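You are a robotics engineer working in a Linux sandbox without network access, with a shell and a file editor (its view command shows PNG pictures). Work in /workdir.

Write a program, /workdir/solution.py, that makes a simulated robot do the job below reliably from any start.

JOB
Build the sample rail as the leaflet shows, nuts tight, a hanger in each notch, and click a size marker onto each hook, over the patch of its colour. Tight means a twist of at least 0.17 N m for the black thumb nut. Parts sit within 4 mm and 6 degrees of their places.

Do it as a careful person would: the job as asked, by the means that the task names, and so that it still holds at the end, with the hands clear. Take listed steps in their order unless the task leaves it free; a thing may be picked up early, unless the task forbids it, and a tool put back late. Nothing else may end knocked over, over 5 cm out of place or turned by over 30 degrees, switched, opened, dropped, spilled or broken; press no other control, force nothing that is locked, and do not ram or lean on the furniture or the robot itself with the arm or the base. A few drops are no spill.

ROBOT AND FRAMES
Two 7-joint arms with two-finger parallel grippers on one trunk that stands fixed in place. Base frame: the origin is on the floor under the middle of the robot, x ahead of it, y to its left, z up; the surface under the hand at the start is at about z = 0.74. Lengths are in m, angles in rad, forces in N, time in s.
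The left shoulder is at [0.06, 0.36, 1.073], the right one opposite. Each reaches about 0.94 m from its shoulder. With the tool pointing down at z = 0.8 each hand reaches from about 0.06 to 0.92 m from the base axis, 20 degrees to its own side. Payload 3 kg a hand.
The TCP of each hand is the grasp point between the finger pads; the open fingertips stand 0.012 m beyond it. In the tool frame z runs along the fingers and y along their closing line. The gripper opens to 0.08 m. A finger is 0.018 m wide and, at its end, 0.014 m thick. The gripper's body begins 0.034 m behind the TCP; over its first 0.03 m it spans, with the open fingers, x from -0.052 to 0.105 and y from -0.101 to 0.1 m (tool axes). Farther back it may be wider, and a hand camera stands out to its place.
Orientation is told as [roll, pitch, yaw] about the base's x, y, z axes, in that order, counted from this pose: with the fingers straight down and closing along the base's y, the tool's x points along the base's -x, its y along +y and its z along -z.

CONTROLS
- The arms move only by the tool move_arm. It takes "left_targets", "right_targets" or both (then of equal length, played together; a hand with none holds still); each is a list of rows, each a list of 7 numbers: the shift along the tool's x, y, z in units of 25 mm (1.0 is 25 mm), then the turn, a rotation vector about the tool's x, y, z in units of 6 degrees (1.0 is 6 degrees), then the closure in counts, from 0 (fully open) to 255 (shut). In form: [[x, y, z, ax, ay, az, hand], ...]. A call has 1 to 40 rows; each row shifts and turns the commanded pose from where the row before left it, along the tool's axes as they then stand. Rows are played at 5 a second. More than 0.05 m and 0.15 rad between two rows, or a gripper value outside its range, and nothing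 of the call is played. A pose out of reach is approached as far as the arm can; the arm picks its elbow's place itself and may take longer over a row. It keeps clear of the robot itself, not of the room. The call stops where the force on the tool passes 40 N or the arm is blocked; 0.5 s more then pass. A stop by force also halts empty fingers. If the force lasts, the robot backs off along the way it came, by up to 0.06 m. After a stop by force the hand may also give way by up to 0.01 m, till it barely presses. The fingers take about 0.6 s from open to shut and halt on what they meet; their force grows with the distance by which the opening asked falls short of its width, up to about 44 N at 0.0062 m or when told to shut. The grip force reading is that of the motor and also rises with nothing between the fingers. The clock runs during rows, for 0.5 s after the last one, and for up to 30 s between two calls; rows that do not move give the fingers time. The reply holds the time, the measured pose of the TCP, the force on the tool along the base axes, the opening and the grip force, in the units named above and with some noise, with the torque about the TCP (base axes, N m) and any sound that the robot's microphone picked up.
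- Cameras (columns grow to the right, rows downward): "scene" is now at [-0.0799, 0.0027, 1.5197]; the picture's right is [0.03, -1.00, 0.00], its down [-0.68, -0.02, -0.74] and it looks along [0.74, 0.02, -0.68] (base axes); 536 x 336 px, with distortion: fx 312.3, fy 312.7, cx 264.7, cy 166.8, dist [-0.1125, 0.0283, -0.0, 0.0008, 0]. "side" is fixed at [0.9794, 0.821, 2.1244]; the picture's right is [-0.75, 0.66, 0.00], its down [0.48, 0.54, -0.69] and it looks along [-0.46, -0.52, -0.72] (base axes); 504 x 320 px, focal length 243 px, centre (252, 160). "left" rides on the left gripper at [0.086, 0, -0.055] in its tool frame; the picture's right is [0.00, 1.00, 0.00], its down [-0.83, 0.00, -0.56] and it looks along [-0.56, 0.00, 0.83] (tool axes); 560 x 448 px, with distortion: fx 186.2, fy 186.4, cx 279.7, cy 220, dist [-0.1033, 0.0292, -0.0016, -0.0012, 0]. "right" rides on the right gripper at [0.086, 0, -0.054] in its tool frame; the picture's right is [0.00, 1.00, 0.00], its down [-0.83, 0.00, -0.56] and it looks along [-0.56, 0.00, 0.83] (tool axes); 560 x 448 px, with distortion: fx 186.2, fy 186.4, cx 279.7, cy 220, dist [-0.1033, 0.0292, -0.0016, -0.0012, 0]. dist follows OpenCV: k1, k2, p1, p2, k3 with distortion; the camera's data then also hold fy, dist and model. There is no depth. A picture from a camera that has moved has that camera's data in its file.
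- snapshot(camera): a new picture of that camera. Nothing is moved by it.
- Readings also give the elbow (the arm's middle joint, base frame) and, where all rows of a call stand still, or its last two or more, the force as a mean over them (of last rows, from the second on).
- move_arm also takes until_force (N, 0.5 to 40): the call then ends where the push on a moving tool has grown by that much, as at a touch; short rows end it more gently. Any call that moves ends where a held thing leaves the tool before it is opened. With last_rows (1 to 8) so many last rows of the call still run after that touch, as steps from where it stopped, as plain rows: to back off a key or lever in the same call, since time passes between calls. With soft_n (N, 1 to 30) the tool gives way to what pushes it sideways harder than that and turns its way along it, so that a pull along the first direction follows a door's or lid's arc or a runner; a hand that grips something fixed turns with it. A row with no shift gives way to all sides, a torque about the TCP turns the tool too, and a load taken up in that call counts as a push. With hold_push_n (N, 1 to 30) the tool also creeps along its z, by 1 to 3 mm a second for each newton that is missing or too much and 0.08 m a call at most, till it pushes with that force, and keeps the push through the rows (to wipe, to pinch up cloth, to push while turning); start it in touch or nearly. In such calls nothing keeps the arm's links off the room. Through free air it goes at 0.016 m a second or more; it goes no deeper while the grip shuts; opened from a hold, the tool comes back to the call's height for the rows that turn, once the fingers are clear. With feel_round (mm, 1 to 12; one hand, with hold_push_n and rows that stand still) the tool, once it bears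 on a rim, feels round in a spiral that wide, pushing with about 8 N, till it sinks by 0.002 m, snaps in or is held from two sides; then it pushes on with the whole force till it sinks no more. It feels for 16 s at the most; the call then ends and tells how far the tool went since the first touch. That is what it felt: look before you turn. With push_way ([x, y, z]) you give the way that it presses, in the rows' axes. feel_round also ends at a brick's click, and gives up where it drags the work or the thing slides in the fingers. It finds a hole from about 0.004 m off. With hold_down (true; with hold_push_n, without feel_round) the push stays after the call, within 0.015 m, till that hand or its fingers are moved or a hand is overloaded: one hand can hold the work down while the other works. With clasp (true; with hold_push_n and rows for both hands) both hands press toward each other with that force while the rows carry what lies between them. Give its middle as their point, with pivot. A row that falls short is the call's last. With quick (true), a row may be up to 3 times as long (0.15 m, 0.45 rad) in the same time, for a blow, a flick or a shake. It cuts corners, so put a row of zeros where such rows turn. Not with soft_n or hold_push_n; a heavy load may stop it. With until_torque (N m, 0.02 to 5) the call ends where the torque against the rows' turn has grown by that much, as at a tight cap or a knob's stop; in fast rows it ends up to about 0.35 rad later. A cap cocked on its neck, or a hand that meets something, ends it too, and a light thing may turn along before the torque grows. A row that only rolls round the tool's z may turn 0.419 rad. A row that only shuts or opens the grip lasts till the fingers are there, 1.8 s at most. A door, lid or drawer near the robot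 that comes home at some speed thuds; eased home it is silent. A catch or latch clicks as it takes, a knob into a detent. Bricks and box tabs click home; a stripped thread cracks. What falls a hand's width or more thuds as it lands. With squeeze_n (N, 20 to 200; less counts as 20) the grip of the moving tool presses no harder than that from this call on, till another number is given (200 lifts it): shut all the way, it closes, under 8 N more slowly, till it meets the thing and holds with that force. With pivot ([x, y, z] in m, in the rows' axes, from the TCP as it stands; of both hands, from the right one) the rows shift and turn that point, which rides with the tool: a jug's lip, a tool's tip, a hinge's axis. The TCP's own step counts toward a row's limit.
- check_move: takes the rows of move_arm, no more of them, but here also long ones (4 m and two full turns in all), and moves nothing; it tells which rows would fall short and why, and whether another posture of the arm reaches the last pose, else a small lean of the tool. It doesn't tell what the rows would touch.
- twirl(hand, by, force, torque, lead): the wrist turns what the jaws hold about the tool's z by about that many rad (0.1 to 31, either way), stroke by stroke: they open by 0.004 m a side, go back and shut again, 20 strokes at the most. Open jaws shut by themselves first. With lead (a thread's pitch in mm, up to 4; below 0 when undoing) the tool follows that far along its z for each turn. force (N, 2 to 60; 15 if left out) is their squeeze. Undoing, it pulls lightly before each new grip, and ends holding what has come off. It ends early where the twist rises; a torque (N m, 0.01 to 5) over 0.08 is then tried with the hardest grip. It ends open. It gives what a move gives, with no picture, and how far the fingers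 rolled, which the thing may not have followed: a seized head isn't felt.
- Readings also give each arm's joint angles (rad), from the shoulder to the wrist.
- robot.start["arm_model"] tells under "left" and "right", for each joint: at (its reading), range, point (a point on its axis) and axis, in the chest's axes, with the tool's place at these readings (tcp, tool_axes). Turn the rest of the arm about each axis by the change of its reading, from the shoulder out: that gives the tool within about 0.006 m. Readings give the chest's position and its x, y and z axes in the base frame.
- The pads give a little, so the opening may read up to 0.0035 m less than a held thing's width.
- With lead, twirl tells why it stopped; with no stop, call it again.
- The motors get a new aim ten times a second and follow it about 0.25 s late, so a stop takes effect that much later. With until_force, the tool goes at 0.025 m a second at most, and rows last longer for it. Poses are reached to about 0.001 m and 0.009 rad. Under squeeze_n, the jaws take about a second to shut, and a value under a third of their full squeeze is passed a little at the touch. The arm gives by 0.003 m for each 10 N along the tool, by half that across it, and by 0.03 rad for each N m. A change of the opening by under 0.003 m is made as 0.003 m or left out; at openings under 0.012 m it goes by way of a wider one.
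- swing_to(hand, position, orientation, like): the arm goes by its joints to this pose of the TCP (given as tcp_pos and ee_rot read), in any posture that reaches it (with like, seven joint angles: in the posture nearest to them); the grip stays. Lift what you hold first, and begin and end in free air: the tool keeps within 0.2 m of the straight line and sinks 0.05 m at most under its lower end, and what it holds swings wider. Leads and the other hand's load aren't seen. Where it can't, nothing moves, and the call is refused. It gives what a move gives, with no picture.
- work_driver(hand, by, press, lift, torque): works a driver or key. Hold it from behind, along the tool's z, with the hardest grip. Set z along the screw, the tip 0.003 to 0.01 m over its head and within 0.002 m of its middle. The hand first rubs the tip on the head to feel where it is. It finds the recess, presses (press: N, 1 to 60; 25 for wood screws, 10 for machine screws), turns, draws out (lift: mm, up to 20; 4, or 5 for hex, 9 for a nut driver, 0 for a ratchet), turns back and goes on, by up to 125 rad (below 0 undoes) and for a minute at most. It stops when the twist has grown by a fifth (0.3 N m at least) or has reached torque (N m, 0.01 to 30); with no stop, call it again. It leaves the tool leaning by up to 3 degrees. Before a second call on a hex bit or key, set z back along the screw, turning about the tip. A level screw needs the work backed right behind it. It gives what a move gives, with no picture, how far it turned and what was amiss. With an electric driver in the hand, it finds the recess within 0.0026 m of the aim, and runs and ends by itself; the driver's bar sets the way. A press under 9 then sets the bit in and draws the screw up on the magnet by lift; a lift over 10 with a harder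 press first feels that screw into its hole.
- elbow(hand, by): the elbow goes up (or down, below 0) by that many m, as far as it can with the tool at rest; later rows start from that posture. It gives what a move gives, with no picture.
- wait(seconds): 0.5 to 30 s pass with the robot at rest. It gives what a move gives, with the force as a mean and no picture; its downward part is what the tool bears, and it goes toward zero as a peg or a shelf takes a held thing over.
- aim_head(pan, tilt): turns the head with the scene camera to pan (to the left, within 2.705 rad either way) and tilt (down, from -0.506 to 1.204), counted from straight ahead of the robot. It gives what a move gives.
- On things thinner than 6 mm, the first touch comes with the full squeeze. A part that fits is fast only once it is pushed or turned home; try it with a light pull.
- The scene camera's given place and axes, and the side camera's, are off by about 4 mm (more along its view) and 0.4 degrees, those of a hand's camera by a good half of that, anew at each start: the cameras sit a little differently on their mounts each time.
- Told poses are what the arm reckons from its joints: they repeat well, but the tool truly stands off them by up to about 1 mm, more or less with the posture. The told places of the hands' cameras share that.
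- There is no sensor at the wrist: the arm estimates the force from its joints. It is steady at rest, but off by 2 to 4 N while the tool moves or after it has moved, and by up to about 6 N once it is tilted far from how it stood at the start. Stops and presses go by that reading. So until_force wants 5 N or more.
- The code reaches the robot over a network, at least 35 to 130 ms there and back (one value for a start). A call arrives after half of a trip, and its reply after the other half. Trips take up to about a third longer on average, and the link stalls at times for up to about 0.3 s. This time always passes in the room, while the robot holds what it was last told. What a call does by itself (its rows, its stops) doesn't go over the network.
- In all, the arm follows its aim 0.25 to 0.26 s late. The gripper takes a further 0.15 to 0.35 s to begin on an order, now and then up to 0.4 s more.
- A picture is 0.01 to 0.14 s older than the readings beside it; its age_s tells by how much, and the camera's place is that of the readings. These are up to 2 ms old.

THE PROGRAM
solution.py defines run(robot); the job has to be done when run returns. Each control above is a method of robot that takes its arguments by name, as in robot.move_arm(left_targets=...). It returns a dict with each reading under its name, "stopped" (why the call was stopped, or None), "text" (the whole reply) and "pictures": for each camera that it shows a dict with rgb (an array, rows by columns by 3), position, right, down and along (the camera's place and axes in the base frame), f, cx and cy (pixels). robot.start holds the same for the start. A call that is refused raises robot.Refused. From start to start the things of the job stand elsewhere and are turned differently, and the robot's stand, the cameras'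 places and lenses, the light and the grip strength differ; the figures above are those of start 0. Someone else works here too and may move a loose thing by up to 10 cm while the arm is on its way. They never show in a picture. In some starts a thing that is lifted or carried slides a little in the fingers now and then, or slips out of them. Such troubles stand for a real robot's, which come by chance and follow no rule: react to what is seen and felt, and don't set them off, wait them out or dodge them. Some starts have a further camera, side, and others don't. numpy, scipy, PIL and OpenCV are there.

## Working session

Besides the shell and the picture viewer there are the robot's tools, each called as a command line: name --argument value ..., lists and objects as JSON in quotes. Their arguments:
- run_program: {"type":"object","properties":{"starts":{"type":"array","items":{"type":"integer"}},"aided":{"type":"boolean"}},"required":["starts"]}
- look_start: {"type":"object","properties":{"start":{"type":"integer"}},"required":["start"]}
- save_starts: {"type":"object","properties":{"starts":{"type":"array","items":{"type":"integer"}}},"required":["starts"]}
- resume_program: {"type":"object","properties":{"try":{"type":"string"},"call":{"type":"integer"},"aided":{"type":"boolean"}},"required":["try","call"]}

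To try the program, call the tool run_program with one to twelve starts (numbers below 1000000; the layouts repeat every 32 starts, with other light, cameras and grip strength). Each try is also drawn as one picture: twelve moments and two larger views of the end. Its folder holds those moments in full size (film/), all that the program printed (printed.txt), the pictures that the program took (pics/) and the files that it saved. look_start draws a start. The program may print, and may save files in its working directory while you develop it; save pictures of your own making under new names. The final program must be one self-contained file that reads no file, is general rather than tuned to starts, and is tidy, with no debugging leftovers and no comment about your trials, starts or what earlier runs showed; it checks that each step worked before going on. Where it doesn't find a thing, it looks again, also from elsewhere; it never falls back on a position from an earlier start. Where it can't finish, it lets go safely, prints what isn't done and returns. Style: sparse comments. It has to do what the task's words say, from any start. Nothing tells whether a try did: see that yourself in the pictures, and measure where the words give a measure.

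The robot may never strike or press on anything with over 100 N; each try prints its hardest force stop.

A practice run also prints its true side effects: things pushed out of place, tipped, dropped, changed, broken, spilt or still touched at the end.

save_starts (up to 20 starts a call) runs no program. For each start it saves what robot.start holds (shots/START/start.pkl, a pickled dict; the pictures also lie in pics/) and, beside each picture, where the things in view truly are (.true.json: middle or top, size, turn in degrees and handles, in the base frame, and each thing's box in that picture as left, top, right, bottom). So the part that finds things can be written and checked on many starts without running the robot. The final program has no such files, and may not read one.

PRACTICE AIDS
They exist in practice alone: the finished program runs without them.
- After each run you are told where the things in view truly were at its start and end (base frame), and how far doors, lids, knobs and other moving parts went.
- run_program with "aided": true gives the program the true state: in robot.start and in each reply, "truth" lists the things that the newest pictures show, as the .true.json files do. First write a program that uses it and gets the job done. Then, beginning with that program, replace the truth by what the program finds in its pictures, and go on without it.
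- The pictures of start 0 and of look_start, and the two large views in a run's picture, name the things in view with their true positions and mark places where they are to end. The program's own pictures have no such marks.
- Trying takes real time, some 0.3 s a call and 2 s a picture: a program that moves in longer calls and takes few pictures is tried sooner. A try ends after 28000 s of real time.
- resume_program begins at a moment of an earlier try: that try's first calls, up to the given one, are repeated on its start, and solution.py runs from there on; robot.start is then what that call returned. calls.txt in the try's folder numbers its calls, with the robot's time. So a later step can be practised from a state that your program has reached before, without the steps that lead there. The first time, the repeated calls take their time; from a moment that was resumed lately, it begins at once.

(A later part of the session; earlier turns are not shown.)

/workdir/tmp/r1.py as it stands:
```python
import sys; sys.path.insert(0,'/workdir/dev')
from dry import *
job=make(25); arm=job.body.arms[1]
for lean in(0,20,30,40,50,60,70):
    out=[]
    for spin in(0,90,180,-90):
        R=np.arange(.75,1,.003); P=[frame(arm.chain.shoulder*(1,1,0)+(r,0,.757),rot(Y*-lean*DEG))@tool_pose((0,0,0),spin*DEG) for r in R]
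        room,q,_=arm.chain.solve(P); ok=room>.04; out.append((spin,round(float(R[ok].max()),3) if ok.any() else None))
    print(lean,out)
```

```bash
cd /workdir && cat src/40_scene.py
```

```text
# ---------------------------------------------------------------- the scene

LYING = {POST: [turn(Y, angle * DEG) for angle in (90, -90)], RAIL: [turn(X, angle * DEG) for angle in (0, 90, 180, 270)]}
FIT_NEEDED = 0.42
PARTS = dict(post=2, rail=1, nut=2, hanger=6, **dict.fromkeys(COLOURS, 1))


class Thing:
    def __init__(self, name, shape, pose, built=False):
        self.name, self.shape, self.pose, self.built = name, shape, pose, built
        self.certainty, self.home = 1.0, pose

    @property
    def centre(self):
        return apply(self.pose, self.shape.middle)

    @property
    def stands(self):
        return self.pose[2, 2] > 0.95 and self.centre[2] < TABLE + 0.08

    @property
    def toppled(self):
        """Its pose when turned about its middle to rest on the nearest side."""
        pose = self.pose @ turn(Z, heading(self.pose[2]) * (self.shape is NUT))
        up = max([*pose[:3, :3].T, *-pose[:3, :3].T], key=lambda axis: axis[2])
        return turned_about(self.centre, aligning(up, Z), self.pose)

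    def away(self, points):
        """How far points lie outside the rectangle that the thing covers."""
        return (np.abs(apply(inv(self.pose), points) - self.shape.middle) - self.shape.half)[..., :2].max(-1)


def bounds(pieces):
    corners = [apply(pose, shape.corners) for shape, pose in pieces]
    return np.reshape([(c.min(0), c.max(0)) for c in corners], (-1, 2, 3))


def clearance(pieces, others, enough=25 * MM):
    """How far these (shape, pose) pieces keep from the others and from the table."""
    own, theirs = bounds(pieces), bounds(others)
    least = min(enough, own[:, 0, 2].min() - TABLE)
    apart = np.maximum(own[:, None, 0] - theirs[:, 1], theirs[:, 0] - own[:, None, 1]).max(2)
    for i, j in np.argwhere(apart < least):
        (shape, pose), (other, place) = pieces[i], others[j]
        between = inv(place) @ pose
        least = min(other.least_gap(apply(between, shape.points), least),
                    shape.least_gap(apply(inv(between), other.points), least))
    return least


class Scene:
    """What is known to be on the table. `expected` is the part that is being built, as it is to sit."""

    def __init__(self):
        self.things, self.front, self.patches, self.expected = [], None, None, None
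        self.grid = Grid((0.45, -0.72), (1.1, 0.72), 3 * MM)

    def loose(self, name):
        return [t for t in self.things if t.name == name and not t.built]

    def lacks(self, name):
        return PARTS[name] - sum(t.name == name for t in self.things)

    def the(self, name):
        for thing in self.things:
            if thing.name == name:
                return thing
        raise Trouble(f'the {name} is not to be seen')

    @property
    def surface(self):
        """The cells between the table's front edge and the things at its back."""
        cells = self.grid.at(TABLE)
        behind = (cells[..., 0] > self.the('leaflet').pose[0, 3] - 20 * MM) & (cells[..., 1] > self.the('leaflet').pose[1, 3] - 0.22)
        return (cells[..., 0] > self.front + 8 * MM) & ~behind

    @property
    def slots(self):
        return [self.the('rack').pose @ shift(0, k * HANGER_PITCH, BOARD_TOP + HANGER_DROP) for k in np.arange(6) - 2.5]

    def others(self, *skip):
        return [(t.shape, t.pose) for t in self.things if t not in skip]

    def support(self, points):
        """The height above the table of what lies under each point."""
        return np.max([level * (self.the(name).away(points) < 0)
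                       for name, level in (('board', BOARD_TOP), ('rack', BOARD_TOP), ('foot', PLATE_TOP))], axis=0)

    def ground(self, point):
        return np.r_[point[:2], TABLE + self.support(point)]

    def laid(self, shape, pose):
        """A level bar's pose once it has come to rest on what lies under it."""
        centre, along, points = apply(pose, shape.solids[0].mean(0)), pose[:3, shape.half.argmax()], apply(pose, shape.points[::2])
        levels, slopes = np.arange(2, 41, 2) * MM, np.linspace(-0.4, 0.4, 161)
        columns = points[:, None] * (1, 1, 0) + Z * (TABLE + levels[:, None] - 1 * MM)
        filled = [t.shape.gap(apply(inv(t.pose), columns)) < 0 for t in map(self.the, ('board', 'rack', 'pegs', 'foot'))]
        ground = TABLE + (levels * np.any(filled, axis=0)).max(1)
        lifts = (ground - points[:, 2] - np.outer(slopes, (points - centre) @ along)).max(1)
        best = np.argmin(lifts + 3 * MM * np.abs(slopes))
        return shift(z=lifts[best]) @ turned_about(centre, rot(np.cross(along, Z) * slopes[best]), pose)

    def note(self, name, shape, pose, score, needed=FIT_NEEDED):
        """Adds a thing if its fit is good and its place is not taken."""
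        if score <= needed or clearance([(shape, shift(z=6 * MM) @ pose)], self.others()) < -4.5 * MM \
                or any(t.shape is shape and distance(t.pose, pose) < 10 * MM for t in self.things):
            return False
        self.things.append(Thing(name, shape, pose))
        return True

    def update(self, views, overview):
        """Finds all things anew but those that are built, which stay with the foot."""
        known = {t.name: t.pose for t in self.things}
        lay = {name: self.loose(name) for name in PARTS}
        built, self.things = [t for t in self.things if t.built], []
        self.find_fixtures(views, overview, known)
        moved = self.the('foot').pose @ inv(known.get('foot', np.eye(4)))
        for thing in built:
            thing.pose = moved @ thing.pose
        self.things += built
        if self.expected:
            self.find_at_seat(self.expected, moved @ self.expected.pose, views)
        self.find_hangers(views)
        for name, shape in (('post', POST), ('rail', RAIL)):
            for _ in range(self.lacks(name)):
                self.find_bar(name, shape, views, lay[name])
        for colour in filter(self.lacks, COLOURS):
            self.find_marker(colour, views, lay[colour])
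        if self.lacks('nut'):
            self.find_nuts(views, lay['nut'])

    def find_at_seat(self, part, seat, views):
        """The part that was being built may be in its seat, or the rail stuck on the tip of a stud."""
        starts = [seat] + [seat @ shift(z=STUD_LENGTH / 2) @ turn(Y, tilt * DEG) for tilt in (-5, 5) if part.shape is RAIL]
        pose, score = best_fit(part.shape, starts, views, 2, 1, self.others())
        if score > 0.5:
            self.things.append(Thing(part.name, part.shape, pose))

    def find_fixtures(self, views, overview, known):
        on_table, grid = shift(z=TABLE), self.grid

        def find(name, shape, starts, shifts=(4, 4, 0), turns=(0, 0, 1.5), seen=views):
            pose, score = best_fit(shape, starts + ([known[name]] if name in known else []), seen, shifts, turns)
            if name in known:
                moved = np.abs(apply(pose, shape.corners) - apply(known[name], shape.corners)).max()
                if score < 0.3 or not 5 * MM < moved < 0.2:
                    pose, score = known[name], 1.0
            self.note(name, shape, pose, score, 0.3)

        find('foot', FOOT, search_edges(FOOT, on_table, views, grid, range(0, 360, 2), 3))
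        foot = self.the('foot').pose
        behind = Grid((foot[0, 3] + 0.06, -0.5), (1.3, 0.5), grid.cell)
        find('leaflet', LEAFLET, search_edges(LEAFLET, on_table @ turn(Y, 29 * DEG), [overview, *views], behind,
                                              range(-20, 21, 2), 6, level=TABLE), (4, 25, 0), (0, 1, 1.5), [overview, *views])
        self.things.append(Thing('clutter', CLUTTER, frame(self.the('leaflet').pose[:3, 3])))
        find('board', BOARD, search_edges(BOARD, on_table, views, grid, range(-44, 45, 2), 3, self.others()))
        wood = grid.merge(views, TABLE + BOARD_TOP, tint_field('wood'))
        wood *= self.the('board').away(grid.at(TABLE)) > 10 * MM
        find('rack', RACK, [on_table @ pose for pose in search_patch(ndimage.grey_closing(wood, 10), grid, RACK.half[:2],
                                                                   20 * MM, range(-44, 45, 2), 3)], (5, 5, 0), (0, 0, 2))
        self.things.append(Thing('pegs', PEGS, self.the('rack').pose))
        if self.front is None:
            self.find_front(views)
        if self.patches is None:
            places = apply(foot, PATCHES)
            votes = [[sum(v.read(v.mask(c), v.pixels(p[None, None]))[0, 0] for v in views) for c in COLOURS] for p in places]
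            self.patches = [COLOURS[k] for k in linear_sum_assignment(votes, maximize=True)[1]]

    def find_front(self, views):
        """The table's front edge. It lies before whatever stands on the table."""
        self.front = min(apply(t.pose, t.shape.corners)[:, 0].min() for t in self.things if t.name != 'foot')
        grid = Grid((self.front - 0.2, -0.72), (self.front - 6 * MM, 0.72), self.grid.cell)
        edge, score = best_fit(EDGE, search_edges(EDGE, shift(z=TABLE), views, grid, [0], 3), views, (3, 0, 0), (0, 0, 0.5))
        if score > FIT_NEEDED:
            self.front = apply(edge, EDGE.points)[:, 0].max()

    def find_hangers(self, views):
        found = sorted((fit_hanger(slot, views) for slot in self.slots), key=score_of, reverse=True)[:self.lacks('hanger')]
        for pose, score in found:
            if score < 0.45:
                pose, score = max((pose, score), self.fallen_hanger(views), key=score_of)
            if score > 0.33:
                self.things.append(Thing('hanger', HANGER, pose))

    def fallen_hanger(self, views):
        known = [(t.shape, t.pose) for t in self.things if t.shape in (HANGER, RAIL, POST, LEAFLET)]
        images = [(view.white_bars() - 0.4) * ~view.covered(known) for view in views]
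        grid = Grid((self.front - 0.08, -0.6), (self.the('leaflet').pose[0, 3], 0.72), 4 * MM)
        starts = [pose @ turn(Z, flip) for pose in search_space(HANGER_CORE, views, images, grid, 3) for flip in (0, np.pi)]
        pose, score = best_fit(HANGER, starts, views, 3, 2, self.others())
        return pose, score * (score > FIT_NEEDED)

    def fit_bar(self, shape, pose, views, others):
        """A post or the rail near a pose, whichever way it lies there."""
        middle = shape.solids[0].mean(0)
        place = flat(*apply(pose, middle), heading(pose[:3, shape.half.argmax()]))
        found = [match_bar(shape, self.laid(shape, place @ attitude @ frame(-middle)), views, others) for attitude in LYING[shape]]
        leaning = [match_bar(shape, start, views, others, 4, 3) for start in (pose, max(found, key=score_of)[0])]
        return max(found + [(pose, score - 0.06) for pose, score in leaning], key=score_of)

    def find_bar(self, name, shape, views, last_seen):
        def guesses():
            yield from (thing.pose for thing in last_seen)
            for level, zone, count in ((RIB_TOP, board < 5 * MM, 3), (0, inner & (np.minimum(board, foot) > 10 * MM), 3),
                                       (BOARD_TOP, inner, 10), (0, inner, 10)):
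                for attitude in LYING[shape][:2]:
                    yield from search_edges(shape, resting(shape, attitude, level), views, self.grid, range(0, 180, 2), count,
                                            self.others(), within=zone)

        board, foot, rack = (self.the(fixture).away(self.grid.at(TABLE)) for fixture in ('board', 'foot', 'rack'))
        inner, found, tried = ndimage.binary_erosion(self.surface, iterations=5) & (rack > 0), [], []
        for guess in guesses():
            centre = apply(guess, shape.middle)
            if all(np.linalg.norm(centre - other) > 6 * MM for other in tried):
                tried.append(centre)
                found.append(self.fit_bar(shape, guess, views, self.others()))
                if self.note(name, shape, *found[-1], 0.54):
                    return
        any(self.note(name, shape, *f) for f in sorted(found, key=score_of, reverse=True))

    def blots(self, views, measure, count, within=1):
        """The places on the table or on what lies flat on it where a measure is high over a small spot."""
        field = self.grid.merge(views, TABLE + self.support(self.grid.at(TABLE)) + 9 * MM, measure, self.others())
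        field -= ndimage.grey_opening(field, 15)
        places = [spot[:3, 3] for spot in search_patch(field * self.surface * within, self.grid, (9 * MM, 9 * MM), 15 * MM, [0], count)]
        return [self.ground(place) + 8 * MM * Z for place in places]

    def find_marker(self, colour, views, last_seen):
        patch = apply(self.the('foot').pose, PATCHES[self.patches.index(colour)])
        places = self.blots(views, tint_field(colour), 3, np.linalg.norm(self.grid.xy - patch[:2], axis=2) > 0.02)
        for place in [thing.centre for thing in last_seen] + places + [patch + 8 * MM * Z]:
            pose, score, _ = fit_marker(colour, self.ground(place), nearest(views, place, self.others()), self.others())
            if self.note(colour, MARKER, pose, score, 0.55 if np.linalg.norm(place - patch) < 20 * MM else 0.25):
                return

    def find_nuts(self, views, last_seen):
        """Nuts show as dark blots, but on and next to the dark foot only by their rims."""
        places = [thing.centre for thing in last_seen] + self.blots(views, dark_field, 6)
        foot = self.the('foot').away(self.grid.at(TABLE))
        for level, zone in ((PLATE_TOP, foot < 0), (0, (foot > 0) & (foot < 0.05))):
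            places += [pose[:3, 3] for pose in search_edges(NUT, resting(NUT, np.eye(4), level), views, self.grid, [0], 6,
                                                           self.others(), TABLE + level + 10 * MM, zone)]
        found = [fit_nut(place, nearest(views, place, self.others()), self.others()) for place in places]
        for pose, score in sorted(found, key=score_of, reverse=True):
            if self.lacks('nut'):
                self.note('nut', NUT, pose, score)

    def refit(self, thing, views):
        """Measures a thing anew near its known pose. Returns how well it matches."""
        others = self.others(thing)
        if thing.name in COLOURS and not thing.built:
            pose, score, thing.certainty = fit_marker(thing.name, self.ground(thing.centre), views, others)
        elif thing.name == 'nut' and not thing.built:
            pose, score = fit_nut(thing.centre, views, others)
        elif thing.shape in LYING and not thing.built:
            pose, score = self.fit_bar(thing.shape, thing.pose, views, others)
        elif thing.name == 'hanger' and not (thing.built or thing.stands):
            pose, score = best_fit(HANGER, [thing.pose, thing.pose @ turn(Z, np.pi)], views, 3, 2, others)
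        else:
            return self.refine(thing, views, 2)
        if score > 0.3:
            thing.pose = pose
            return self.refine(thing, views)
        return score

    def refine(self, thing, views, slack=1.0):
        """Corrects a thing's pose within the freedom that its seat leaves it. Returns how well it matches."""
        start, axes, shifts, turns = thing.pose, None, (1.5, 1.5, 1), (1, 1, 1)
        if thing.name == 'foot':
            shifts, turns = (2, 2, 0), (0, 0, 1)
        elif thing.name == 'hanger' and thing.built:
            axes, shifts, turns = start, (1, 1, 0), (0.4, 0.4, 3)
        elif thing.name == 'hanger' and thing.stands:
            axes, shifts, turns = start @ shift(z=-HANGER_DROP), (1.5, 0.7, 0.2), (2.5, 0, 0.5)
        elif thing.name == 'post' and thing.built:
            axes, shifts, turns = start, (0.7, 0.7, 0.5), (0.5, 0.5, 1.5)
        elif thing.name == 'rail' and thing.built:
            axes, shifts, turns = start, (1, 1, 0.5), (0, 0, 0.3)
        elif thing.shape in (NUT, MARKER):
            turns = (3, 3, 3 * (thing.shape is MARKER))
        level = None if thing.built or thing.shape is HANGER else self.levelled(thing)
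        if level is not None:
            start, shifts, turns = level, (*shifts[:2], 0), (0, 0, turns[2])
        pose, score = fit(thing.shape, start, views, np.multiply(shifts, slack), np.multiply(turns, slack), axes,
                          self.others(thing), 60, 0)
        if score > 0.3:
            thing.pose = shift(z=max(TABLE - bounds([(thing.shape, pose)])[0, 0, 2], 0)) @ pose
        return score

    def upright_place(self, thing):
        """Where a thing that lay wrongly can be put down the right way up."""
        if thing.shape is HANGER:
            return max(self.slots, key=lambda slot: clearance([(HANGER, shift(z=0.03) @ slot)], self.others(thing), 0.04))
        level = bounds([(thing.shape, thing.home)])[0, 0, 2] - TABLE
        return flat(*apply(thing.home, thing.shape.middle)[:2], 0, heading(thing.home[:3, 0])) @ resting(thing.shape, np.eye(4), level)

    def levelled(self, thing):
        """The pose in which a thing lies flat on its support, if it nearly does."""
        pose, radius = thing.toppled, thing.shape.radius
        under = bounds([(thing.shape, pose)])[0, 0, 2] - TABLE
        level = self.support(thing.centre) * (thing.name != 'foot')
        if thing.shape in (POST, RAIL) and level and under > (level + RIB_TOP) / 2:
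            level = RIB_TOP
        if np.linalg.norm(rotvec(inv(pose) @ thing.pose)) * radius < 2.2 * MM + 0.02 * radius and -6 * MM < under - level < 3 * MM:
            return shift(z=level - under) @ pose
        return None
```

```bash
cd /workdir && cat src/30_arms.py; cat dev/helpers.py; cat tests/force.py tests/all.py tests/r1.py; cat dev/ed.py
```

```text
# ---------------------------------------------------------------- arms

STRETCHED, WRIST_ROLL, BENT_BACK = 0.5, 2.3, -0.35
OPEN = 80 * MM


class Chain:
    """An arm's joints, for telling which tool poses it reaches and where its links then lie."""

    def __init__(self, model, chest):
        self.zero = np.array(model['at'])
        self.low, self.high = np.array(model['range']).T
        self.low[3:6], self.high[4] = (STRETCHED, -WRIST_ROLL, BENT_BACK), WRIST_ROLL
        self.points = apply(chest, model['point'])
        self.axes = unit(model['axis']) @ chest[:3, :3].T
        self.tool = chest @ frame(model['tcp'], np.array(model['tool_axes']).T)
        self.shoulder = self.points[0]

    def forward(self, angles):
        """Tool poses, joint points and joint axes for rows of joint angles."""
        poses = np.tile(np.eye(4), (len(angles), 1, 1))
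        points, axes = np.zeros((2, len(angles), 7, 3))
        for k, (point, axis) in enumerate(zip(self.points, self.axes)):
            points[:, k], axes[:, k] = poses[:, :3, :3] @ point + poses[:, :3, 3], poses[:, :3, :3] @ axis
            joint = np.tile(np.eye(4), (len(angles), 1, 1))
            joint[:, :3, :3] = Rotation.from_rotvec(np.outer(angles[:, k] - self.zero[k], axis)).as_matrix()
            joint[:, :3, 3] = point - joint[:, :3, :3] @ point
            poses = poses @ joint
        return poses @ self.tool, points, axes

    def solve(self, goals):
        """For each goal: the least room (rad) left to a joint, the angles, the forearm's pose."""
        goals = np.reshape(goals, (-1, 4, 4))
        angles = np.tile(np.r_[0, 0.5, 0, 1.5, 0, 1.1, 0], (len(goals), 1))
        angles[:, 0] = np.arctan2(*(goals[:, 1::-1, 3] - self.shoulder[1::-1]).T) * self.axes[0, 2]
        for k in range(24):
            poses, points, axes = self.forward(angles)
            twist = Rotation.from_matrix(goals[:, :3, :3] @ poses[:, :3, :3].transpose(0, 2, 1)).as_rotvec()
            if k == 0:
                angles[:, 6] += (twist * axes[:, 6]).sum(1)
                continue
            miss = np.c_[goals[:, :3, 3] - poses[:, :3, 3], 0.3 * twist]
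            rates = np.concatenate([np.cross(axes, poses[:, None, :3, 3] - points), 0.3 * axes], 2)
            drift = -0.3 * (k < 16) * angles * [0, 0, 1, 0, 0.2, 0, 0]
            rest = miss - (drift[:, None] @ rates)[:, 0]
            pull = np.linalg.solve(rates.transpose(0, 2, 1) @ rates + 2e-4 * np.eye(6), rest[:, :, None])
            change = drift + (rates @ pull)[:, :, 0]
            angles += change / np.maximum(np.abs(change).max(1, keepdims=True) / 0.4, 1)
            angles[:, 3] = np.maximum(angles[:, 3], STRETCHED)
        middle = (self.low + self.high) / 2
        angles = middle + wrap(angles - middle)
        room = np.minimum(angles - self.low, self.high - angles).min(1) - 50 * np.linalg.norm(miss, axis=1)
        return room, angles, self.forearms(angles)

    def forearms(self, angles):
        """Poses at the wrist, with y toward the side that it bulges to and z toward the elbow."""
        _, points, axes = self.forward(angles)
        inward = axes[:, 5] * -np.sign(self.shoulder[1] * self.axes[5, 1])
        back = axes[:, 4] * np.sign(self.axes[4] @ (self.points[3] - self.points[4]))
        return [frame(p, np.c_[np.cross(y, z), y, z]) for p, y, z in zip(points[:, 5], inward, back)]


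class Arm:
    """One arm with its gripper and camera.

    `aim` is the pose that it was last told, `hold` the pose of the held thing in the tool's frame.
    """

    def __init__(self, body, side):
        self.body, self.side = body, side
        start = body.robot.start
        self.chain = Chain(start['arm_model'][side], frame(start['chest position'], np.array(start['chest axes']).T))
        self.aim, self.opening, self.grip, self.hold = self.pose, OPEN, None, None
        picture = start['pictures'][side]
        self.lens = inv(self.pose) @ View(picture).told
        self.mount = camera_mount(picture, self.lens)

    def reading(self, name):
        return np.array(self.body.readings[f'{self.side}_{name}'], float)

    @property
    def pose(self):
        return frame(self.reading('tcp_pos'), Rotation.from_euler('xyz', self.reading('ee_rot')).as_matrix() @ TOOL_DOWN)

    @property
    def gap(self):
        return float(self.reading('finger_gap'))

    @property
    def held(self):
        return self.grip and self.grip.thing

    @property
    def other(self):
        return next(arm for arm in self.body.arms if arm is not self)

    @property
    def outward(self):
        return np.sign(self.chain.shoulder[1])

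    def pieces(self, pose):
        if self.held:
            return gripper(pose, self.grip.width) + [(self.held.shape, pose @ self.hold)]
        return gripper(pose, self.opening)

    def range_to(self, point):
        return np.linalg.norm((point - self.chain.shoulder)[:2])

    def look(self):
        view = View(self.body.snapshot(self.side), self.mount)
        view.tool = view.told @ inv(self.lens)
        view.blocks = gripper(view.tool, self.gap)[:-1]
        return view

    def lean_and_spin(self, pose):
        """A pose's tilt from upright and its turn about the tool, counted within the wrist's travel."""
        lean = aligning(-Z, pose[:3, 2])
        middle = heading(pose[:3, 3] - self.chain.shoulder) - self.outward * 45 * DEG
        return rotvec(lean), middle + wrap(heading(lean.T @ -pose[:3, 0]) - middle)

    def way(self, start, goal, step, swing):
        (lean, spin), (end_lean, end_spin) = self.lean_and_spin(start), self.lean_and_spin(goal)
        angle = np.linalg.norm(end_lean - lean) + abs(end_spin - spin)
        count = max(1, int(np.ceil(max(distance(start, goal) / step, angle / swing))))
        return [frame(start[:3, 3] + t * (goal[:3, 3] - start[:3, 3]),
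                      rot(lean + t * (end_lean - lean)) @ rot(Z * (spin + t * (end_spin - spin))) @ TOOL_DOWN)
                for t in np.arange(1, count + 1) / count]

    def play(self, poses, **options):
        """Sends the tool through these poses, one a row. Returns why it was stopped, if it was."""
        steps = [inv(a) @ b for a, b in zip([self.aim, *poses], poses)]
        closure = round(255 * (1 - self.opening / OPEN))
        rows = [[*map(float, s[:3, 3] / 0.025), *map(float, rotvec(s) / (6 * DEG)), closure] for s in steps]
        self.aim = poses[-1]
        for k in range(0, len(rows), 40):
            reply = self.body.call('move_arm', **{f'{self.side}_targets': rows[k:k + 40]}, **options)
            if reply['stopped'] or 'out of reach' in reply['text']:
                self.aim = self.pose
                return reply['stopped'] or 'out of reach'
        return None

    def move(self, *goals, step=48 * MM, swing=0.145, rest=0, **options):
        poses = []
        for start, goal in zip([self.aim, *goals], goals):
            sinks = start[2, 3] - goal[2, 3] > 0.3 * distance(start, goal)
            poses += poses[-1:] + self.way(start, goal, min(step, 25 * MM) if sinks else step, swing)
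        return self.play(poses + poses[-1:] * rest, **options)

    def settle(self, goal, within=0.4 * MM):
        """Takes out what is left between the tool and a goal in free air."""
        for _ in range(3):
            self.aim = self.pose
            if distance(self.aim, goal) < within and np.linalg.norm(rotvec(inv(self.aim) @ goal)) < 0.008:
                return
            self.move(goal, step=10 * MM)
        self.aim = self.pose

    def open(self, gap=OPEN, **options):
        self.opening = float(gap)
        return self.play([self.aim] * 2, **options)


class Body:
    """The robot with its latest readings."""

    def __init__(self, robot):
        self.robot, self.readings = robot, dict(robot.start)
        self.arms = [Arm(self, 'left'), Arm(self, 'right')]
        self.heard = ''

    def call(self, name, **arguments):
        try:
            reply = getattr(self.robot, name)(**arguments)
        except self.robot.Refused as refusal:
            raise Trouble(f'{name} was refused: {refusal}') from refusal
        self.readings.update(reply)
        self.heard += ''.join(line for line in reply['text'].splitlines() if line.startswith('heard'))
        return reply

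    def snapshot(self, camera):
        return self.call('snapshot', camera=camera)['pictures'][camera]

    def nearer_arm(self, point):
        return min(self.arms, key=lambda arm: arm.range_to(point))
import pickle,glob,time,traceback,os,warnings; warnings.simplefilter('ignore')
TRUTHS=open('truths.pkl','wb'); LOG=open('log.txt','w',buffering=1); J=[None]; CALLS=[0]; PICS=[0]; G=globals()
def log(*a): print(f'{J[0].body.readings["time"]:.0f}#{CALLS[0]}p{PICS[0]}',*a,file=LOG)
def fmt(T): return '%s %s'%(np.round(T[:3,3]*1e3,1).tolist(),np.round(Rotation.from_matrix(T[:3,:3]).as_euler('xyz',degrees=True),1).tolist())
def ftool(a,T):
    l,s=a.lean_and_spin(T); return f'{a.side[0]}{np.round(T[:3,3]*1e3).astype(int).tolist()} lean{np.round(l[:2]/DEG).astype(int).tolist()} spin{s/DEG:.0f}'
KEY=dict(rail='notched',hanger='small')
def cmp(t,pose=None):
    pose=t.pose if pose is None else pose; c=apply(pose,t.shape.middle)
    me=f'y{heading(pose[:3,0])/DEG:.1f} t{np.arccos(np.clip(pose[2,2],-1,1))/DEG:.1f}'
    T=[q for q in J[0].body.readings.get('truth',[]) if KEY.get(t.name,t.name) in q['name']]
    if not T: return f'{t.name} {np.round(c*1e3,1).tolist()} {me}'
    q=min(T,key=lambda q:np.linalg.norm(c-q['centre']))
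    return f"{t.name} {np.round(c*1e3).astype(int).tolist()} err{np.round((c-q['centre'])*1e3,1).tolist()} {me} /y{q['yaw']:.0f} t{q['tilt']}"
def wrapm(cls,name):
    def deco(f):
        old=getattr(cls,name); setattr(cls,name,lambda self,*a,**k:f(old,self,*a,**k))
    return deco
@wrapm(Body,'call')
def _(old,self,name,**k):
    r=old(self,name,**k); CALLS[0]+=1; PICS[0]+=name=='snapshot'
    if name=='snapshot' and 'truth' in r: pickle.dump((CALLS[0],PICS[0],k['camera'],r['truth']),TRUTHS); TRUTHS.flush()
    if name=='elbow': log('  elbow',k,r['stopped'])
    if name=='swing_to': log('  swing',k['hand'],r[k['hand']+'_joint angles'])
    odd=[l[:170] for l in r['text'].split('\n') if l.startswith(('heard','stopped')) or 'out of reach' in l]
    if name=='twirl': log('  twirl',r['fingers rolled'],r['strokes'],r['stopped'],odd,np.round(r[k['hand']+'_tcp_pos'],4))
    elif k.get('feel_round'): log(name,[l for l in r['text'].split('\n') if not l.startswith(('chest','head','left_j','right_j','left_e','right_e'))],r['stopped'])
    elif odd: log('  ',odd,[r[h+'_ft_force'] for h in('left','right') if h+'_targets' in k])
    return r
CASES=open('cases.pkl','wb')
@wrapm(Arm,'look')
def _(old,self):
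    v=old(self); v.tag=(PICS[0],self.side,self.gap); return v
def record(kind,S,views,**k):
    p=lambda t:t and (t.name,t.pose,t.built)
    pickle.dump(dict(k,kind=kind,time=J[0].body.readings['time'],pics=[v.tag for v in views],last=PICS[0],things=[p(t) for t in S.things],front=S.front,patches=S.patches,expected=p(S.expected),
        cams={a.side:(a.mount,a.lens) for a in J[0].body.arms}),CASES); CASES.flush()
DEPTH=[0]
for nm in('refit','refine'):
    @wrapm(Scene,nm)
    def _(old,self,t,v,*a,nm=nm):
        if not DEPTH[0] and t in self.things: record(nm,self,v,index=self.things.index(t),args=a)
        DEPTH[0]+=1
        try: s=old(self,t,v,*a)
        finally: DEPTH[0]-=1
        if not DEPTH[0]: log(' ',nm,len(v),f's{s:.2f}',f'c{t.certainty:.1f}'*(t.name in COLOURS)+str(NUTS)*(t.name=='nut' and nm=='refit' and not t.built),cmp(t))
        return s
@wrapm(Scene,'update')
def _(old,self,*a):
    record('survey',self,a[0]); DEPTH[0]+=1
    try: old(self,*a)
    finally: DEPTH[0]-=1
    log('survey',round(self.front,3),*[f'{t.name[:4]}{np.round(t.centre*1e3).astype(int).tolist()}' for t in self.things if not t.built and t.name!='clutter'])
@wrapm(Worker,'check_hold')
def _(old,self,arm):
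    h=arm.hold; v=old(self,arm); d=arm.hold@inv(h); m=arm.held.shape.middle
    log('  hold',np.round(GAIN,2),f'gap{arm.gap*1e3:.1f} d{np.round((apply(arm.hold,arm.grip.point)-apply(h,arm.grip.point))*1e3,1).tolist()}{np.round(rotvec(d)/DEG,1).tolist()}',cmp(arm.held,v.tool@arm.hold),'| before',cmp(arm.held,v.tool@h).split('err')[-1].split(' y')[0]); return v
@wrapm(Worker,'pick')
def _(old,self,t,*a,**k):
    t0=time.process_time(); arm,goal=old(self,t,*a,**k); g=arm.grip; log('  picked',g.axis.round(1),(g.point*1e3).round(),f'tilt{g.tilt/DEG:.0f}','->',ftool(arm,goal@inv(arm.hold)),f'cpu{time.process_time()-t0:.1f}'); return arm,goal
@wrapm(Worker,'hold_out')
def _(old,self,t,*a):
    t0=time.process_time(); log('  handover',t.name,fmt(t.pose)); h=old(self,t,*a); log('  held out',ftool(h,h.pose),fmt(t.pose),f'cpu{time.process_time()-t0:.1f}'); return h
@wrapm(Job,'straighten')
def _(old,self,n):
    r=old(self,n); log('  straighten',n,r,np.round(apply(inv(self.scene.the('foot').pose),self.done['nut',n].centre)*1e3,1)); return r
@wrapm(Job,'nudge')
def _(old,self,arm,p,y,o,g):
    log('  nudge',np.round(p*1e3,1),round(y/DEG),g); old(self,arm,p,y,o,g)
@wrapm(Worker,'grasp')
def _(old,self,arm,*a):
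    old(self,arm,*a); log('  grasp',f'gap{arm.gap*1e3:.1f}',arm.reading('gripper_force'),ftool(arm,arm.pose))
@wrapm(Worker,'insert')
def _(old,self,arm,goal,e):
    r=old(self,arm,goal,e); log('  insert',np.round((r-goal)[:2,3]*1e3,1),np.round((arm.pose@arm.hold-goal)[:3,3]*1e3,1),arm.reading('ft_force'),arm.reading('wrist_torque')); return r
@wrapm(Job,'press')
def _(old,self,arm,tool,f):
    old(self,arm,tool,f); log('  press',f,np.round((arm.pose-tool)[:3,3]*1e3,1),arm.reading('ft_force'),self.body.heard)
@wrapm(Floorplan,'plan')
def _(old,self,p):
    m,f=old(self,p); log(' plan',round(f,1),[(int(e),round(d*1e3),round(a/DEG)) for e,d,a in m]); return m,f
class Pk(pickle.Pickler):
    def persistent_id(s,o):
        if o is J[0].body.robot: return 'robot'
        if isinstance(o,(Shape,type)): return next((k for k,v in G.items() if v is o),None)
@wrapm(Job,'perform')
def _(old,self,step):
    if step==('review',) and any(v is None for v in self.done.values()):
        if all(self.done['nut',n] for n in SOCKETS): [self.straighten(n) for n in(1,2,1,2)]
        r=self.done['rail',]; arm=self.body.nearer_arm(r.centre); self.inspect(arm,r,back=.08)
        [self.square_up(arm,n) for n in range(6) if self.done['marker',n]]
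        self.done[step]=None; return
    if not WANT(step): self.done[step]=None; return
    self.body.call('wait',seconds=0.5); self.body.readings.pop('pictures',None)
    with open(f'state_{self.body.readings["time"]:.1f}.pkl','wb') as f: Pk(f).dump((self,CALLS[0]))
    log('==',*step,f'cpu{time.process_time():.0f}',[round(float(a.reading('joint angles')[2]),1) for a in self.body.arms])
    BEFORE(self,step); old(self,step)
def BEFORE(job,step): pass
def skip(step):
    job=J[0]; log('!! SKIP',*step); TROUBLES.append(f'SKIP {step}')
    if step[0] in('foot','post','rail'): raise Fatal()
    job.done[step]=None
    if step[0]=='nut': job.done['tight nut',step[1]]=None
    if step[0]=='hanger': job.done['marker',step[1]]=None
class Fatal(Exception): pass
FAILS=collections.Counter()
def print(*a,_p=print,**k):
    if not k and len(a)>2 and isinstance(a[-1],Trouble):
        log('!!',*a); TROUBLES.append(' '.join(map(str,a)).replace('the ','').replace('arm was stopped: stopped in ','')[:60]); lost(a)
    else: _p(*a,**k)
TROUBLES=[]
def lost(a):
    b=J[0].body; arm=next((x for x in b.arms if x.held),None)
    if arm and ('left the tool' in str(a[-1]) or arm.gap<1e-3):
        b.call('wait',seconds=1.5); b.snapshot('scene'); n=KEY.get(arm.held.name,arm.held.name)
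        log('  DROP',arm.held.name,'from',fmt(arm.held.pose),'at',fmt(arm.pose@arm.hold),'truth',[(np.round(np.array(q['centre'])*1e3).astype(int).tolist(),q['yaw'],q['tilt']) for q in b.readings.get('truth',[]) if n in q['name'] and (n!='small' or q['tilt']>12)])
    FAILS[a[:-2]]+=2 if 'to be seen' in str(a[-1]) or 'no grip' in str(a[-1]) else 1
    if FAILS[a[:-2]]>=GIVE_UP[0]: skip(a[:-2])
GIVE_UP=[5]
def judge(job):
    T={}
    def gather():
        for q in job.body.readings.get('truth',[]): T[q['name'],*np.round(np.array(q['centre'])/0.004).tolist()]=q
    job.body.snapshot('scene'); gather()
    for a in job.body.arms: a.look(); gather()
    T=list(T.values())
    if not T: return
    pickle.dump(T,open('end_truth.pkl','wb'))
    get=lambda n:[q for q in T if n in q['name']]
    r=(get('notched') or get('foot'))[0]; f=get('foot')[0]
    yaw=f['yaw']*DEG; back=inv(flat(*f['centre'][:2],0,yaw)); loc=lambda q:apply(back,q['centre'])*1e3
    bad=[]; worst=dict(pos=0,ang=0)
    def chk(name,cands,want,ang,zt=4):
        if not cands:
            if not any(t.name==name and t.built for t in job.scene.things): bad.append(name+' unseen')
            return
        q=min(cands,key=lambda q:np.linalg.norm(loc(q)-want)); e=loc(q)-want
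        a=abs(wrap(q['yaw']-f['yaw']-ang[0],ang[1])) if ang else 0; t=min(q['tilt'],180-q['tilt']) if 'nut' in name else q['tilt']
        log('  judge',name,e.round(1),round(a),t)
        if np.linalg.norm(e)>4 or abs(e[2])>zt or a>5 or t>5: bad.append(f'{name}{e.round(0).tolist()}a{a:.0f}t{t}')
        else: worst['pos']=max(worst['pos'],round(np.linalg.norm(e),1)); worst['ang']=max(worst['ang'],round(a),t)
    for x in(-148,148): chk('post',get('post'),(x,0,842),(0,90)); chk('nut',get('nut'),(x,0,929),None,0.9)
    chk('rail',get('notched'),(0,0,918),(0,180))
    for k,c in enumerate(COLOURS):
        chk(f'hanger{k}',get('small'),(NOTCHES[k]*1e3,0,872),(90,360)); chk(c,get(c),(NOTCHES[k]*1e3,0,940),(90,180))
    print('JUDGE',bad[:2] or 'OK',*worst.values(),len(TROUBLES))
def resumed(robot):
    for f in glob.glob(f'/workdir/runs/*/state_{robot.start["time"]:.1f}.pkl'):
        u=pickle.Unpickler(open(f,'rb')); u.persistent_load=lambda k:robot if k=='robot' else G[k]; job,n=u.load()
        if all(np.allclose(job.body.readings[k],robot.start[k],atol=6e-4) for k in('left_tcp_pos','right_tcp_pos')): CALLS[0]=n; patch(job); return job
def patch(job):
    for a in job.body.arms: a.__dict__.setdefault('opening',.08*(1-a.__dict__.get('closure',0)/255))
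    S=job.scene; S.__dict__.setdefault('expected',None)
    if S.things and not any(t.name=='pegs' for t in S.things): S.things.append(Thing('pegs',PEGS,S.the('rack').pose))
RESURVEY=[0]; FORCE={}; COUNT=[None]; RNG=[]
@wrapm(Worker,'take')
def _(old,self,arm,g,*a):
    if not RNG: RNG.append(np.random.default_rng(int(abs(self.scene.the('foot').home[1,3])*1e6)))
    kind='marker' if g.thing.shape is MARKER else g.thing.name; step=self.to_do()[0]; COUNT[0]=None
    old(self,arm,g,*a)
    if not FAILS[step] and RNG[0].random()<FORCE.get(kind,0): COUNT[0]=int(RNG[0].integers(1,24))
@wrapm(Arm,'play')
def _(old,self,poses,**k):
    if COUNT[0] is None or not self.held or k: return old(self,poses,**k)
    if COUNT[0]>=len(poses): COUNT[0]-=len(poses); return old(self,poses)
    n,COUNT[0]=COUNT[0],None; call=Body.call
    def dropping(b,name,**kw):
        for r in kw[self.side+'_targets'][n:]: r[6]=int(255*(1-(self.grip.width+.012)/.08))
        return call(b,name,**kw)
    Body.call=dropping
    try: old(self,(poses+poses[-1:]*3)[:n+4])
    finally: Body.call=call
    self.opening=0.0; old(self,[self.aim]*2); log('  forced'); return 'forced: left the tool'
def WANT(step): return True
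def run(robot):
    J[0]=job=resumed(robot) or Job(robot)
    try:
        if job.scene.things and not RESURVEY[0]: job.survey=lambda:job.__dict__.pop('survey')
        try: job.build()
        except Fatal: pass
        if job.to_do(): print('Not done:',job.to_do()[:1])
        job.recover(); log('end',f'cpu{time.process_time():.0f}'); judge(job)
    except Exception: log(traceback.format_exc()); print(traceback.format_exc()[-600:])
FORCE.update(hanger=0.08,post=0.25,rail=0.35,nut=0.25,marker=0.1)
@wrapm(Job,'hook_on')
def _(old,self,arm,seat):
    n=self.to_do()[0][1]
    old(self,arm,seat@turn(Z,7*DEG*(n==1)))

RESURVEY[0]=1
def WANT(step): return step[0] in('rail',) or step==('nut',1)
def sub(f,a,b,n=1):
    f='/workdir/'+(f if '/' in f else {'g':'src/10_geometry.py','v':'src/20_views.py','f':'src/25_finding.py','a':'src/30_arms.py','s':'src/40_scene.py','h':'src/50_handling.py','p':'src/60_foot.py','j':'src/70_job.py','d':'dev/helpers.py'}[f])
    s=open(f).read(); assert s.count(a)>=1,(f,a); open(f,'w').write(s.replace(a,b) if n==0 else s.replace(a,b,n))
def between(f,a,z,b):
    """replaces from the start of a up to (not including) z"""
    g='/workdir/'+(f if '/' in f else {'g':'src/10_geometry.py','v':'src/20_views.py','f':'src/25_finding.py','a':'src/30_arms.py','s':'src/40_scene.py','h':'src/50_handling.py','p':'src/60_foot.py','j':'src/70_job.py','d':'dev/helpers.py'}[f])
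    s=open(g).read(); i=s.index(a); k=s.index(z,i+len(a)) if z else len(s); open(g,'w').write(s[:i]+b+s[k:])
```

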